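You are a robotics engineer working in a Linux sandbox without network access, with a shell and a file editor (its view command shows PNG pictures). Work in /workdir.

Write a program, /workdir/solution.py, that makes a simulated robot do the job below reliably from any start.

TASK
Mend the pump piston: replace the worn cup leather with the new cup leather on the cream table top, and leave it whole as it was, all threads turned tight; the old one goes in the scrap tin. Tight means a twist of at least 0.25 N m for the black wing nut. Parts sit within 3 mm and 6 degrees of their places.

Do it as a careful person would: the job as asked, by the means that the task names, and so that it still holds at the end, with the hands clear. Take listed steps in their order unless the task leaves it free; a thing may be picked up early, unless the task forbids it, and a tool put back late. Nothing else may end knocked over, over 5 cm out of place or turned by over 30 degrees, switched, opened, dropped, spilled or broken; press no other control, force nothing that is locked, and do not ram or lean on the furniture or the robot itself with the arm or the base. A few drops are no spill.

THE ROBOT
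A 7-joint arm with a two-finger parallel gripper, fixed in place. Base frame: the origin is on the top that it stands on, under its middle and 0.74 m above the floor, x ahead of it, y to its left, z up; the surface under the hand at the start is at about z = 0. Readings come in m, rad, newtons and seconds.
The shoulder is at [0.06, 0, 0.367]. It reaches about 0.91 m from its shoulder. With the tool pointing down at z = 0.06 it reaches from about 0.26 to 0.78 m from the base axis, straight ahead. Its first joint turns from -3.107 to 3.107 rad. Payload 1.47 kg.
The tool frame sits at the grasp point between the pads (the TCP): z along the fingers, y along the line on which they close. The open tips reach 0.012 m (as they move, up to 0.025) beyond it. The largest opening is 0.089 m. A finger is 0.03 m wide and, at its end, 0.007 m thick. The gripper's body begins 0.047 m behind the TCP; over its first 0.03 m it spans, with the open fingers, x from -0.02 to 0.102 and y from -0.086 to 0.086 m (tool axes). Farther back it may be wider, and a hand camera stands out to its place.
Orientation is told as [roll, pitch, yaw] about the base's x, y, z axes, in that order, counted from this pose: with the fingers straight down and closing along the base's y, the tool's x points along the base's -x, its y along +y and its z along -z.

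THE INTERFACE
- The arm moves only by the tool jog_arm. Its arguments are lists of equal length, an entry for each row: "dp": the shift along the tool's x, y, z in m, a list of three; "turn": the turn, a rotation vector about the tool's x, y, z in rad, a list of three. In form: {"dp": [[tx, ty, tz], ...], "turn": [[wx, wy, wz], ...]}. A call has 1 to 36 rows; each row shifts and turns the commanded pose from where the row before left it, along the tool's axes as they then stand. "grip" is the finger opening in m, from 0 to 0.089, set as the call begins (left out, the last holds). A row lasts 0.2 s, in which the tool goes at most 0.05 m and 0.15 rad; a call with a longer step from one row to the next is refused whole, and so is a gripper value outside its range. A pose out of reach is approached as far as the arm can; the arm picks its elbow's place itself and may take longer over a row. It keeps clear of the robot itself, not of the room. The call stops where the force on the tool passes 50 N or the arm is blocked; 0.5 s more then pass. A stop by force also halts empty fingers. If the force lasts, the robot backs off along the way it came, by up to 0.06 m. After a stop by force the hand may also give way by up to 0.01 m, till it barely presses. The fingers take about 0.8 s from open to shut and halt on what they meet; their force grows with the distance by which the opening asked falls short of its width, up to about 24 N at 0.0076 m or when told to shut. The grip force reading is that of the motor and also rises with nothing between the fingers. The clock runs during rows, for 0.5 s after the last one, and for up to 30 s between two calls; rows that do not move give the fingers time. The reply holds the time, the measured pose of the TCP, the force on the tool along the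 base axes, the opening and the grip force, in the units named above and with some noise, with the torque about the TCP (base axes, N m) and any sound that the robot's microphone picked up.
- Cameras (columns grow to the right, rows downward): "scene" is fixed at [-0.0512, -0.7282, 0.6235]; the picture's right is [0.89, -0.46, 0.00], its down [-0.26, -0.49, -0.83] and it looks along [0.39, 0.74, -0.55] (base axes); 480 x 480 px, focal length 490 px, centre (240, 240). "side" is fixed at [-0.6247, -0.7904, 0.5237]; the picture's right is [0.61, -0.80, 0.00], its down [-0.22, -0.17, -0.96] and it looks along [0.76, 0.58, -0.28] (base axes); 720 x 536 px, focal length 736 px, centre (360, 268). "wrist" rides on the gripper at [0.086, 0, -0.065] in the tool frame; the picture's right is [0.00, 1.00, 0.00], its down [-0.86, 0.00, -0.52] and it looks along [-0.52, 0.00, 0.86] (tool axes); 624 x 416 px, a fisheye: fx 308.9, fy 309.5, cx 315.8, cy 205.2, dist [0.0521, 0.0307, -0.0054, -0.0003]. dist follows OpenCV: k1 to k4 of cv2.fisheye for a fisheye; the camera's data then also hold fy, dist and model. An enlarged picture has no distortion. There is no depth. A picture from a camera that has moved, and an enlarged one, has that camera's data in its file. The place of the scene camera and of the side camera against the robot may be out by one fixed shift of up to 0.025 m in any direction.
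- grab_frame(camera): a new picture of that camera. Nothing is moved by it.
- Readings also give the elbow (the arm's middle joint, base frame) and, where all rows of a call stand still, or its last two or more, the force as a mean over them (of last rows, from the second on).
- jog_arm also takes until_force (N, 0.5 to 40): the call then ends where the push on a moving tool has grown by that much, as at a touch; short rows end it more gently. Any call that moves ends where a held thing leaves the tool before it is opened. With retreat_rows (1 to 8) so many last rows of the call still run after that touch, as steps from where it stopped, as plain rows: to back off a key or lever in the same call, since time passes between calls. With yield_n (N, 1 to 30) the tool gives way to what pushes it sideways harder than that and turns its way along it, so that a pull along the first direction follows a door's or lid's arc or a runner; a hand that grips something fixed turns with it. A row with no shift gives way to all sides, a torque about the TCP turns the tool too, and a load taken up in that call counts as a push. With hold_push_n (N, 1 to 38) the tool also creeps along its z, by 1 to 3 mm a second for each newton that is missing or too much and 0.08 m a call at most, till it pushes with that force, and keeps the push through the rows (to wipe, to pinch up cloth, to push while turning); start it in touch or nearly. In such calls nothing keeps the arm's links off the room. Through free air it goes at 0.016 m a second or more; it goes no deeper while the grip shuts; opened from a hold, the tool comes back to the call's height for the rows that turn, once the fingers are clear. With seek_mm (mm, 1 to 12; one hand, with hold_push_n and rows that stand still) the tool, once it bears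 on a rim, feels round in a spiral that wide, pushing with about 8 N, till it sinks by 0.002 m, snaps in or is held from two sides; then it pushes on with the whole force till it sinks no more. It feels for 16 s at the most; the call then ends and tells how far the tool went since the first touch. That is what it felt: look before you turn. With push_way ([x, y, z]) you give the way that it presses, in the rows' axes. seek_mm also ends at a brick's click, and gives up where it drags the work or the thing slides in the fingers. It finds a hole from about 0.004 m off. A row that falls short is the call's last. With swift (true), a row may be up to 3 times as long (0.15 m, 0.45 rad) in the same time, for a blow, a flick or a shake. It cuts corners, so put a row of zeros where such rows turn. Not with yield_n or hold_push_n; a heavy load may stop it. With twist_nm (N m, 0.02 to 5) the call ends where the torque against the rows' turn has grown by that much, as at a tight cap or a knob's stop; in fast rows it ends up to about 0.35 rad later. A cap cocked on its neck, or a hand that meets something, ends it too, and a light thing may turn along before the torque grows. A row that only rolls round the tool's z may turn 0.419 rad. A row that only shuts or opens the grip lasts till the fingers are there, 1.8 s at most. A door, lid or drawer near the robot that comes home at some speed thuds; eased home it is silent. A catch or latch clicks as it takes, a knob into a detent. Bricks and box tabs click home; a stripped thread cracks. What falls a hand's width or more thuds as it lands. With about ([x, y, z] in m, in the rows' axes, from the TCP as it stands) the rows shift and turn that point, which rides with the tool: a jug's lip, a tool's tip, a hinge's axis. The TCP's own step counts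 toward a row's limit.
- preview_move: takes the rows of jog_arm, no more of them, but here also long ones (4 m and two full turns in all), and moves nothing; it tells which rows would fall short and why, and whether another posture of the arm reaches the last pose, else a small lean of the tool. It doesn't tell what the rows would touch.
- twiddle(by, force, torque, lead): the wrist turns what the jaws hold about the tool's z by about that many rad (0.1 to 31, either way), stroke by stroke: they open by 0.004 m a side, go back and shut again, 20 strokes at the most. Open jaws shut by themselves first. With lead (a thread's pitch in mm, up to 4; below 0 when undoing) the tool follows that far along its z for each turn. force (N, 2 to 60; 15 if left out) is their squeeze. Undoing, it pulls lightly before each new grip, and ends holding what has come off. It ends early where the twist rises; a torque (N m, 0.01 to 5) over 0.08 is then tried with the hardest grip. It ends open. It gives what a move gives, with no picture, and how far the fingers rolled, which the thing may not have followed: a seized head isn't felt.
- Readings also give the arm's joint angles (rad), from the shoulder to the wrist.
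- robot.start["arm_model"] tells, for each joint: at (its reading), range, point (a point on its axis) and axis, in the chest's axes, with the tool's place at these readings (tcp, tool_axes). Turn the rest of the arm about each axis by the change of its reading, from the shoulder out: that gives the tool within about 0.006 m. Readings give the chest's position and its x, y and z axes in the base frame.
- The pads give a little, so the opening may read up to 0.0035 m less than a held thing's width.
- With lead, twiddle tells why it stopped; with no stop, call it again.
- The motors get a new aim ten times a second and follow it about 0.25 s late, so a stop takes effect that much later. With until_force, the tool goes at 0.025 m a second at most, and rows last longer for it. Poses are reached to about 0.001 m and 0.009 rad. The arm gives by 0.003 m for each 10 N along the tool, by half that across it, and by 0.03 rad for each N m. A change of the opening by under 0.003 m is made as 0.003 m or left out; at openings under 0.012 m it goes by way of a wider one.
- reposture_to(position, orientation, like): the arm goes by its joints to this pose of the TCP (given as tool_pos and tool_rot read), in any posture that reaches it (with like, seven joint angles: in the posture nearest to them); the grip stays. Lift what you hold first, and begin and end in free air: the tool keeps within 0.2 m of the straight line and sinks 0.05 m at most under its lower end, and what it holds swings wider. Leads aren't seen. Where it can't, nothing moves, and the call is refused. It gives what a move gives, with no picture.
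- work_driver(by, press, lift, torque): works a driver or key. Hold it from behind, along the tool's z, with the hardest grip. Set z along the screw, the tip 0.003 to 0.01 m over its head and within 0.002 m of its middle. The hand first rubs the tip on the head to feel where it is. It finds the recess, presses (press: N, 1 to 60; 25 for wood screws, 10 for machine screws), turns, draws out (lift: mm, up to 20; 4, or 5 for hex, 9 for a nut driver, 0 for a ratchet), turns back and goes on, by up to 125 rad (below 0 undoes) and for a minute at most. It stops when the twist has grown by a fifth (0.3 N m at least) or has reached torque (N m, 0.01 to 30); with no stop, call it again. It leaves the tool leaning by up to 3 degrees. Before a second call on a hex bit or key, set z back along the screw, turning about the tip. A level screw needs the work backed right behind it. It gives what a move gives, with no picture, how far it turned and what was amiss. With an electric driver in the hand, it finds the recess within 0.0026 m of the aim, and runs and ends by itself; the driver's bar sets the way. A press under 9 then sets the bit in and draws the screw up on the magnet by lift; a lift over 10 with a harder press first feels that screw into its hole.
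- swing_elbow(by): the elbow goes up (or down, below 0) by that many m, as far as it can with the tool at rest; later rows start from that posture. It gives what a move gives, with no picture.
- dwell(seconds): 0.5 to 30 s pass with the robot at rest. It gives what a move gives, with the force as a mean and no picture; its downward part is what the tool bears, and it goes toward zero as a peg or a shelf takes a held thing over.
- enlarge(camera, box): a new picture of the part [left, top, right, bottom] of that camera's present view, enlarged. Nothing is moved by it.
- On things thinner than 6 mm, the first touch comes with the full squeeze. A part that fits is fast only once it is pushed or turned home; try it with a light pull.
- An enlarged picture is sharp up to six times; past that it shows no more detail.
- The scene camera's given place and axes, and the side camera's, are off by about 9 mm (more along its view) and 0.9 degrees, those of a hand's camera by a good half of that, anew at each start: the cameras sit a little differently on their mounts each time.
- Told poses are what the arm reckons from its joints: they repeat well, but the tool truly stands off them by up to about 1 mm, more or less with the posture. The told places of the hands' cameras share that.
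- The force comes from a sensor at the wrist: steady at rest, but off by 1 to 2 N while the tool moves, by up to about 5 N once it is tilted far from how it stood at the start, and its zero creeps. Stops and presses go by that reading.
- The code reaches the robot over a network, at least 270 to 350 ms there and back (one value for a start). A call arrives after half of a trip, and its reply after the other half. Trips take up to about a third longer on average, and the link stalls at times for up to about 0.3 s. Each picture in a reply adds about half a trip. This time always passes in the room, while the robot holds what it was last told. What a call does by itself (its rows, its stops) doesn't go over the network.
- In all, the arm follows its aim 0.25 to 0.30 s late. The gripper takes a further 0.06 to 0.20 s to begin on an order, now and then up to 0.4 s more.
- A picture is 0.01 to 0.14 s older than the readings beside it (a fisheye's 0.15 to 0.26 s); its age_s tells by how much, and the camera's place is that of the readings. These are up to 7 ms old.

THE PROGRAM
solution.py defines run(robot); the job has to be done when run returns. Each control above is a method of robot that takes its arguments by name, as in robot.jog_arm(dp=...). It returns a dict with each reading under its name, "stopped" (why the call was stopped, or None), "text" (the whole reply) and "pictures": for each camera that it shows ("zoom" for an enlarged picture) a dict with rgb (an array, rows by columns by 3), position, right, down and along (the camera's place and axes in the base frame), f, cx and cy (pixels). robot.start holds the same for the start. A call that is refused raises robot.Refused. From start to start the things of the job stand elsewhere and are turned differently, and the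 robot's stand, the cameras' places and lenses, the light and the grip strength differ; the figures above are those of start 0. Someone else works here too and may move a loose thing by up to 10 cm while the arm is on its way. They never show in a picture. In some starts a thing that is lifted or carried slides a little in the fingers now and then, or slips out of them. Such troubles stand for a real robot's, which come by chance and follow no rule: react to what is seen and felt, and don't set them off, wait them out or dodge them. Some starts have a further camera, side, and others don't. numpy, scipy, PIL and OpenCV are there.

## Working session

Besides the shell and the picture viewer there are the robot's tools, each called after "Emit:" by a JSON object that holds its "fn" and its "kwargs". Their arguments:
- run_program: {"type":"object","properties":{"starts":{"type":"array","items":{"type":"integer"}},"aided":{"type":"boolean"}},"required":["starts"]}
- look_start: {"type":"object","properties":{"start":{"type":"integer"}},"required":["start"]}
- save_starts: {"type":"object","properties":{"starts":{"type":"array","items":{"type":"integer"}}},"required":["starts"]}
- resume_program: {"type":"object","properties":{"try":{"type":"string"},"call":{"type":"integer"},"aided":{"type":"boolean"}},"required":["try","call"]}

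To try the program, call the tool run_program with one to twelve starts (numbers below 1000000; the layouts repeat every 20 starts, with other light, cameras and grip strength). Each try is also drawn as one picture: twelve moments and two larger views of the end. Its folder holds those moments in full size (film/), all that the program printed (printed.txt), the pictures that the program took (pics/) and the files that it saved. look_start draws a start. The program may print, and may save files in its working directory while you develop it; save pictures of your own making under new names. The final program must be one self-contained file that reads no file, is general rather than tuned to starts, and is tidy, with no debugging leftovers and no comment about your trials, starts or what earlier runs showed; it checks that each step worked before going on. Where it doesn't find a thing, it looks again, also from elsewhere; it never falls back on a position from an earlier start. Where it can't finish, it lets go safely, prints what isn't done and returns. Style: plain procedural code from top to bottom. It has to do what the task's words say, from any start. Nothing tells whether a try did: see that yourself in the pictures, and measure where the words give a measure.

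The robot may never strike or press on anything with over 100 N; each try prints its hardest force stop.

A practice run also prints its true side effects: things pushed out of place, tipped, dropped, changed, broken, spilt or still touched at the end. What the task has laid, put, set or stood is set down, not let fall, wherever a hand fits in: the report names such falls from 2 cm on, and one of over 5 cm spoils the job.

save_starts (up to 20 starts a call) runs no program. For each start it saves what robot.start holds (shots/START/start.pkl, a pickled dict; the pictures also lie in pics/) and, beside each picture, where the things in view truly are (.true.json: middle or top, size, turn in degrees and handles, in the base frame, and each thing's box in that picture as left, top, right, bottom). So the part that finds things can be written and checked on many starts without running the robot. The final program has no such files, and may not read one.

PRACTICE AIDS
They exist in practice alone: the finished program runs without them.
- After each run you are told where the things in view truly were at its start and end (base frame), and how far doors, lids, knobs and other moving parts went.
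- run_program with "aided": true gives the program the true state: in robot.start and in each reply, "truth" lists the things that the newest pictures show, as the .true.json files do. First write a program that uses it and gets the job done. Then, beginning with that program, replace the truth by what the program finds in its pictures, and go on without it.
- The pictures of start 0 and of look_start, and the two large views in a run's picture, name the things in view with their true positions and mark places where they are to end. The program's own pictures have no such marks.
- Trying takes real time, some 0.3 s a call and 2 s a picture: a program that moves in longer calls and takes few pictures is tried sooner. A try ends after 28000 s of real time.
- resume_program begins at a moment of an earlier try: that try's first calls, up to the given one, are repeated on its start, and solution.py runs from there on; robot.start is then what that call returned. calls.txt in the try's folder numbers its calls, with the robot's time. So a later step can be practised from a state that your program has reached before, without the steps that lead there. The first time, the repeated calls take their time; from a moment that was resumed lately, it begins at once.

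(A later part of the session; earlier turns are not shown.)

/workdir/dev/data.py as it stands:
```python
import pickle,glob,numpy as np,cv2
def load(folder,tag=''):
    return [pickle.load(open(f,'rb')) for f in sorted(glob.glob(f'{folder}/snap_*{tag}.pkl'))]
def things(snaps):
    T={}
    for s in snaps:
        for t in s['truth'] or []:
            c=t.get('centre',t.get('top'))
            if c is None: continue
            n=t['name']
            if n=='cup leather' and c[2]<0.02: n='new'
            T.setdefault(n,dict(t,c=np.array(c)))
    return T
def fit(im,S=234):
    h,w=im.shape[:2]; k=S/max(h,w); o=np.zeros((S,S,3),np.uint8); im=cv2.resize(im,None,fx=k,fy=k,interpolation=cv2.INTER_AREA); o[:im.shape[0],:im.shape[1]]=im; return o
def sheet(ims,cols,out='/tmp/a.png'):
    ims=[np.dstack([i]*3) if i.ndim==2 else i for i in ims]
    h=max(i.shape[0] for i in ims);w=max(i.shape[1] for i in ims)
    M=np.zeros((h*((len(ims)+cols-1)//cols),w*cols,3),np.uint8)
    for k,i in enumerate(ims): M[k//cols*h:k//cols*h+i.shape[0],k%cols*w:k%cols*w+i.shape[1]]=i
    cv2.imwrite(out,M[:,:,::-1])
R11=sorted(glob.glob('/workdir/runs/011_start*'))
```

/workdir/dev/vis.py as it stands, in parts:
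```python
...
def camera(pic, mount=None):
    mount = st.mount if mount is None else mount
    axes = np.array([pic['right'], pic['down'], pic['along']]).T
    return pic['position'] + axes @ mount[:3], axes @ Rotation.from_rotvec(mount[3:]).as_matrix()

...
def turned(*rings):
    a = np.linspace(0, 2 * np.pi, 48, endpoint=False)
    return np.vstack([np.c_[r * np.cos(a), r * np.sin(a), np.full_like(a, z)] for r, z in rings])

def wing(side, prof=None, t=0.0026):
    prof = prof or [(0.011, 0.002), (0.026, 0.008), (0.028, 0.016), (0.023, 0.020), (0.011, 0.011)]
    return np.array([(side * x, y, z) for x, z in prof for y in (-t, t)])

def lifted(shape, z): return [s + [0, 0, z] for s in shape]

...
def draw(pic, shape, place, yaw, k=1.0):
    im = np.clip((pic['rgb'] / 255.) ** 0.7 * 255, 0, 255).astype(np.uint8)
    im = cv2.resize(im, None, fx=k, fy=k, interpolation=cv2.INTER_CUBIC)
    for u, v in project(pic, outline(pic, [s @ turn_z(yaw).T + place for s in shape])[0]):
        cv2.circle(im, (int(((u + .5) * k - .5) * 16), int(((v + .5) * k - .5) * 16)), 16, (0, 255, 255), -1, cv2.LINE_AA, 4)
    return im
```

View /tmp/a.png

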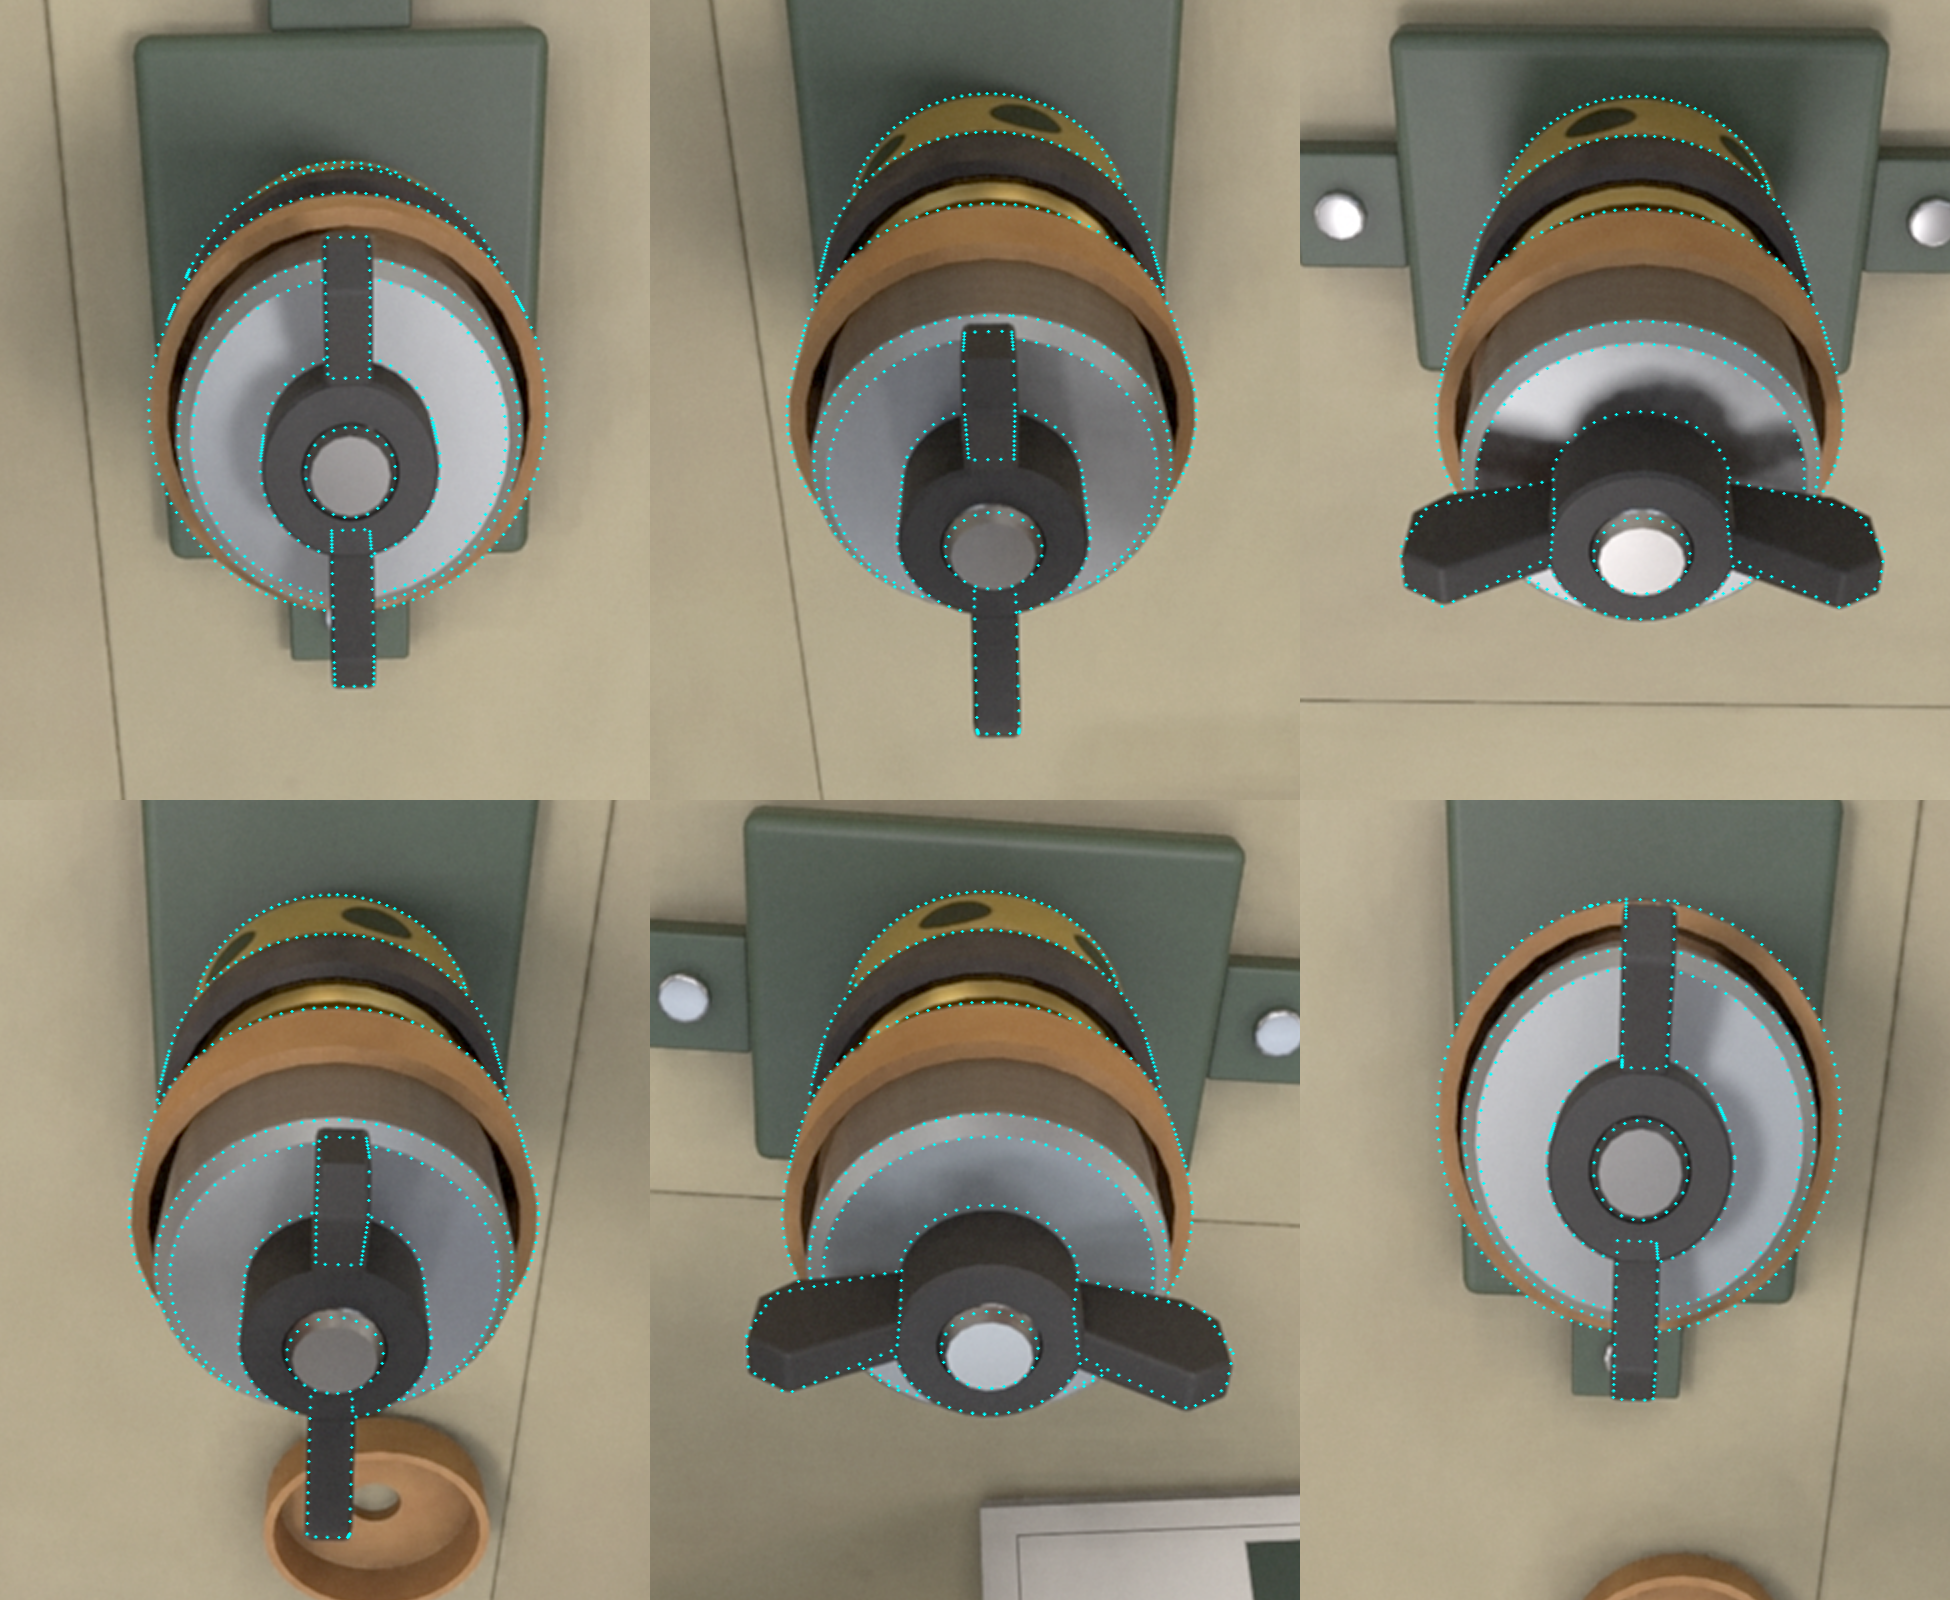

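```bash
cd /workdir && cat > /tmp/t2.py <<'E'
import sys,time; sys.path.insert(0,'/workdir/dev')
from data import *; from vis import *
np.set_printoptions(precision=2,suppress=True,linewidth=200)
NUT=[wing(1),wing(-1),turned((0.0115,0),(0.0115,0.012))]
P=[turned((0.005,0.112),(0.006,0.111))]+lifted(NUT,0.098)+[turned((0.021,0.098)),turned((0.023,0.096)),turned((0.028,0.085),(0.028,0.073)),turned((0.028,0.055),(0.028,0.043)),turned((0.026,0.04),(0.026,0.016))]
CUP=[turned((0.0065,0.004)),turned((0.025,0.015)),turned((0.028,0.015),(0.028,0.003),(0.025,0))]
rng=np.random.default_rng(0)
def solve(pics,fits):
    top=np.array([0,0,0.09])
    seen=[(f[0]+top-camera(p)[0])@camera(p)[1] for p,f in zip(pics,fits)]
    def miss(x):
        out=[x[2:5]/0.005,x[5:]/0.007]
        for p,s in zip(pics,seen):
            eye,axes=camera(p,x[2:]); d=(np.r_[x[:2],0]+top-eye)@axes-s
            ray=s/np.linalg.norm(s)
            out.append((d-0.75*ray*(d@ray))/0.0002)
        return np.concatenate(out)
    r=least_squares(miss,np.r_[fits[0][0][:2],st.mount],x_scale=0.001,loss='soft_l1')
    return r.x,np.abs(r.fun[6:]).max()*0.2
ims=[]
for f in R11:
    st.mount=np.zeros(6)
    al=load(f); sn=[s for s in al if s['tag']=='calib']; T=things(al); c=T['valve cage']['c']*[1,1,0]; y=np.radians(T['valve cage']['yaw'])
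    t=time.time()
    pics=[s['pic'] for s in sn]
    fits=[fit(pics[0],P,c+np.r_[rng.normal(0,0.004,2),0],0.021,0.01,np.arange(0,np.pi,0.13))]
    fits+=[fit(p,P,c,0.012,0.015,fits[0][1]+np.array([-0.05,0.05])) for p in pics[1:]]
    x,res=solve(pics,fits)
    x5,_=solve(pics[:5],fits[:5])
    st.mount=x[2:]
    L=T['new']['c']*[1,1,0]; s=[s for s in al if s['tag']=='leather'][0]
    p,_,sc=fit(s['pic'],CUP,L+[0.004,-0.005,0],0.012); p3,_,sc3=fit(s['pic'],CUP,L+[0.004,-0.005,0],0.012,0.005)
    print(f[-2:],'rod',(x[:2]-c[:2])*1000,(x5[:2]-x[:2])*1000,'mount',x[2:]*1000,'res %.2f'%res,'sc',np.array([q[2] for q in fits]),'yaw %.1f'%((np.degrees(fits[0][1]-y)+90)%180-90),'cup',(p-L)[:2]*1000,(p3-L)*1000,'%.2f'%sc,'%.1fs'%(time.time()-t))
    ims.append(draw(s['pic'],CUP,p,0)[100:550,100:550])
sheet(ims,4)
E
python3 /tmp/t2.py
```

```text
41 rod [ 0.14 -0.03] [ 0.08 -0.  ] mount [-2.83 -1.27  6.4   1.8  -5.21 -4.26] res 0.48 sc [0.79 0.77 0.82 0.74 0.81 0.79] yaw -0.0 cup [ 0.31 -1.21] [ 0.71 -1.43  1.3 ] 0.70 2.6s
43 rod [0.05 0.39] [0.01 0.02] mount [-1.8   2.75  3.69  1.24 -4.47 -7.68] res 0.29 sc [0.8  0.75 0.75 0.74 0.76 0.75] yaw -0.3 cup [0.48 0.29] [0.92 0.27 1.19] 0.74 2.6s
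44 rod [-0.52  0.22] [ 0.03 -0.05] mount [ 4.68  5.62  1.38  1.71 -5.67  3.66] res 0.38 sc [0.82 0.76 0.8  0.76 0.79 0.75] yaw -0.1 cup [0.16 0.54] [0.52 0.44 1.03] 0.75 2.4s
45 rod [0.72 0.43] [-0.04  0.03] mount [-2.71  1.32 -0.02  7.12  0.38 -5.  ] res 0.42 sc [0.78 0.8  0.76 0.82 0.72 0.78] yaw -0.7 cup [0.59 0.79] [1.1  1.32 1.52] 0.68 2.4s
46 rod [0.13 0.27] [0.06 0.01] mount [  3.16   2.08 -12.57   4.96   3.62   5.52] res 0.54 sc [0.74 0.76 0.8  0.73 0.81 0.81] yaw 0.3 cup [0.16 0.32] [1.33 0.46 2.3 ] 0.64 2.6s
48 rod [-0.01  0.05] [ 0.03 -0.  ] mount [ 0.75 -2.89  0.09  5.25  3.14  4.54] res 0.36 sc [0.8  0.74 0.8  0.76 0.78 0.78] yaw 0.7 cup [-0.91 -0.15] [-0.41 -0.97  1.76] 0.68 2.7s
49 rod [-0.65  0.12] [-0.02  0.06] mount [-2.22  2.59 -6.86 -1.56  2.33 -6.71] res 0.18 sc [0.82 0.82 0.77 0.82 0.77 0.78] yaw -0.2 cup [-0.24  0.48] [0.2  0.54 1.25] 0.76 2.7s
50 rod [-0.54  0.25] [0.04 0.06] mount [ 4.38 -0.2  -2.59  1.64  5.04 -4.74] res 0.26 sc [0.8  0.79 0.74 0.79 0.72 0.79] yaw -0.5 cup [-0.65  0.98] [0.06 0.32 1.65] 0.72 2.6s
52 rod [-0.05 -0.19] [0.06 0.04] mount [ 1.95  2.37  6.48  4.91  3.55 -2.38] res 0.45 sc [0.8  0.75 0.72 0.74 0.69 0.78] yaw -0.3 cup [0.05 1.04] [0.79 0.17 1.92] 0.65 2.6s
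54 rod [0.73 0.3 ] [0.   0.06] mount [-2.76 -1.49  3.84  0.06  2.5  -0.61] res 0.31 sc [0.78 0.77 0.8  0.78 0.84 0.79] yaw 0.3 cup [ 0.78 -0.19] [ 1.   -0.08  0.83] 0.73 2.7s
57 rod [-0.15 -0.18] [0.02 0.03] mount [ 0.53  0.94 -3.03  5.54  4.75  1.14] res 0.41 sc [0.78 0.71 0.77 0.74 0.72 0.73] yaw 0.1 cup [-0.01 -0.38] [ 0.58 -0.37  1.75] 0.74 2.7s
59 rod [-0.1   0.25] [ 0.02 -0.03] mount [ 1.15  0.13 -1.09 -0.35 -6.93 -1.1 ] res 0.58 sc [0.78 0.72 0.79 0.74 0.8  0.74] yaw 0.3 cup [-0.66 -0.07] [-0.1  -0.67  1.48] 0.70 2.5s
```

View /tmp/a.png

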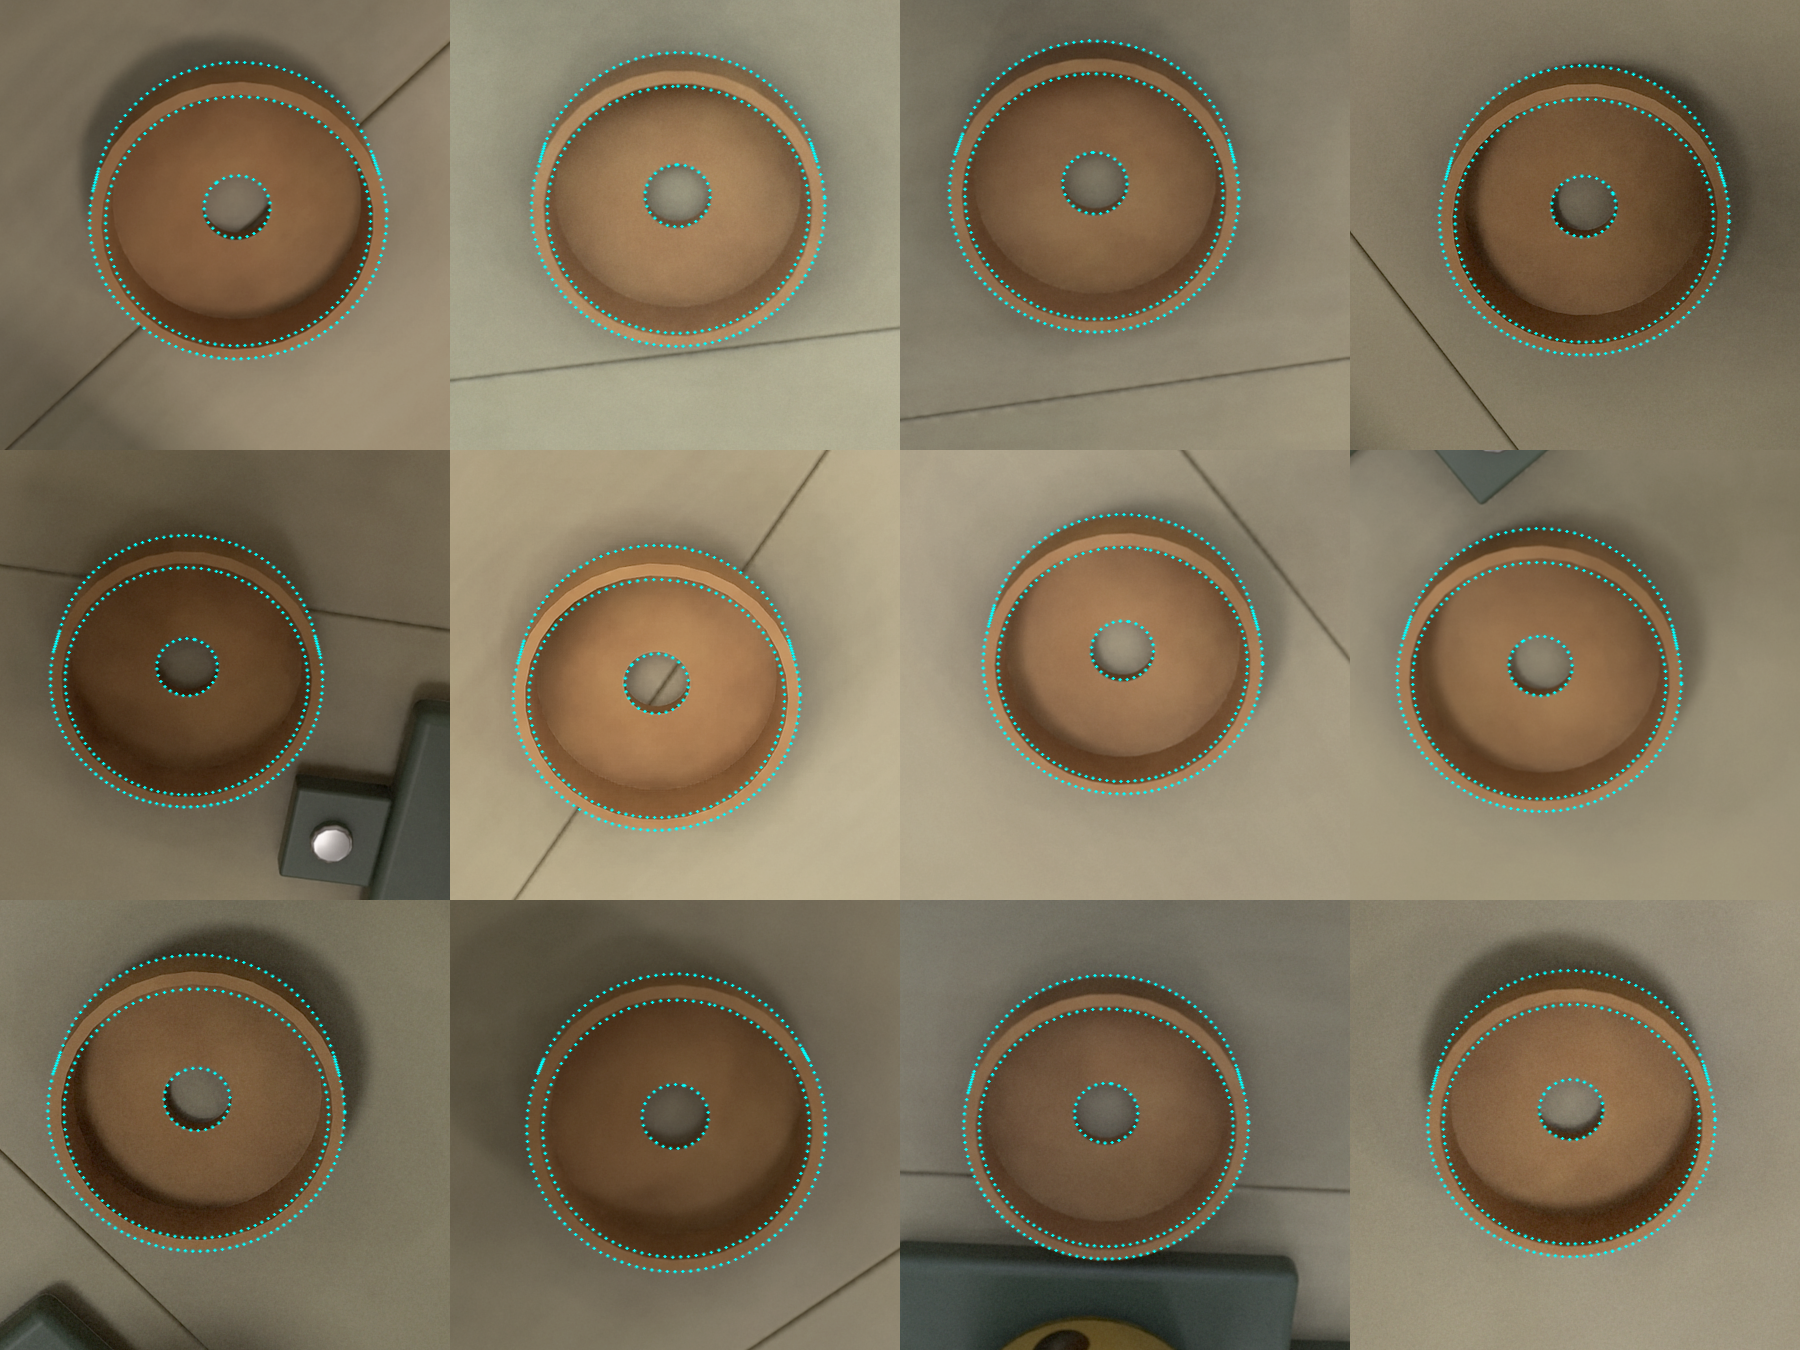

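```bash
cd /workdir && python3 - <<'E'
import sys; sys.path.insert(0,'dev')
from data import *
sn=load('runs/007_start0')+load('runs/008_start0')
ims=[]
for s in sn:
    i=fit(np.clip((s['pic']['rgb']/255.)**0.7*255,0,255).astype(np.uint8),380); cv2.putText(i,s['tag'],(4,14),0,0.5,(255,255,0)); ims.append(i)
    print(s['tag'],s['p'],s['w'],s['pic']['f'],s['pic']['rgb'].shape)
sheet(ims,5)
E
```

```text
nut_held [ 0.3398 -0.2502  0.1704] 0.0212 653.6 (624, 624, 3)
stack_iron [ 0.3389 -0.2504  0.1696] 0.0616 584.6 (624, 624, 3)
held_iron [ 0.3402 -0.249   0.1694] 0.0461 653.6 (624, 624, 3)
table_iron [ 0.33   -0.3991  0.1102] 0.0616 584.6 (624, 624, 3)
stack_cup [ 0.3397 -0.2506  0.17  ] 0.0716 584.6 (624, 624, 3)
held_cup [ 0.3398 -0.2493  0.1619] 0.0508 653.6 (624, 624, 3)
table_cup [ 0.2195 -0.3296  0.11  ] 0.072 584.6 (624, 624, 3)
stack_brass [ 0.3403 -0.25    0.1702] 0.0619 584.6 (624, 624, 3)
held_brass [ 0.3404 -0.2494  0.17  ] 0.0461 653.6 (624, 624, 3)
table_brass [ 0.2002 -0.4398  0.1101] 0.0616 584.6 (624, 624, 3)
stack_worn [ 0.3388 -0.249   0.1692] 0.0716 584.6 (624, 624, 3)
held_worn [ 0.3405 -0.25    0.164 ] 0.0504 653.6 (624, 624, 3)
table_worn [0.2422 0.02   0.1101] 0.0716 584.6 (624, 624, 3)
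rod [ 0.3408 -0.2511  0.1687] 0.0688 584.6 (624, 624, 3)
held_cup [ 0.3412 -0.2508  0.1537] 0.0527 653.6 (624, 624, 3)
held_brass [ 0.3396 -0.2497  0.1599] 0.0455 653.6 (624, 624, 3)
held_cup [ 0.3402 -0.2487  0.1526] 0.0527 653.6 (624, 624, 3)
held_iron [ 0.3399 -0.2504  0.1616] 0.0455 653.6 (624, 624, 3)
nut_table [ 0.3597 -0.0904  0.1697] 0.05 584.6 (624, 624, 3)
```

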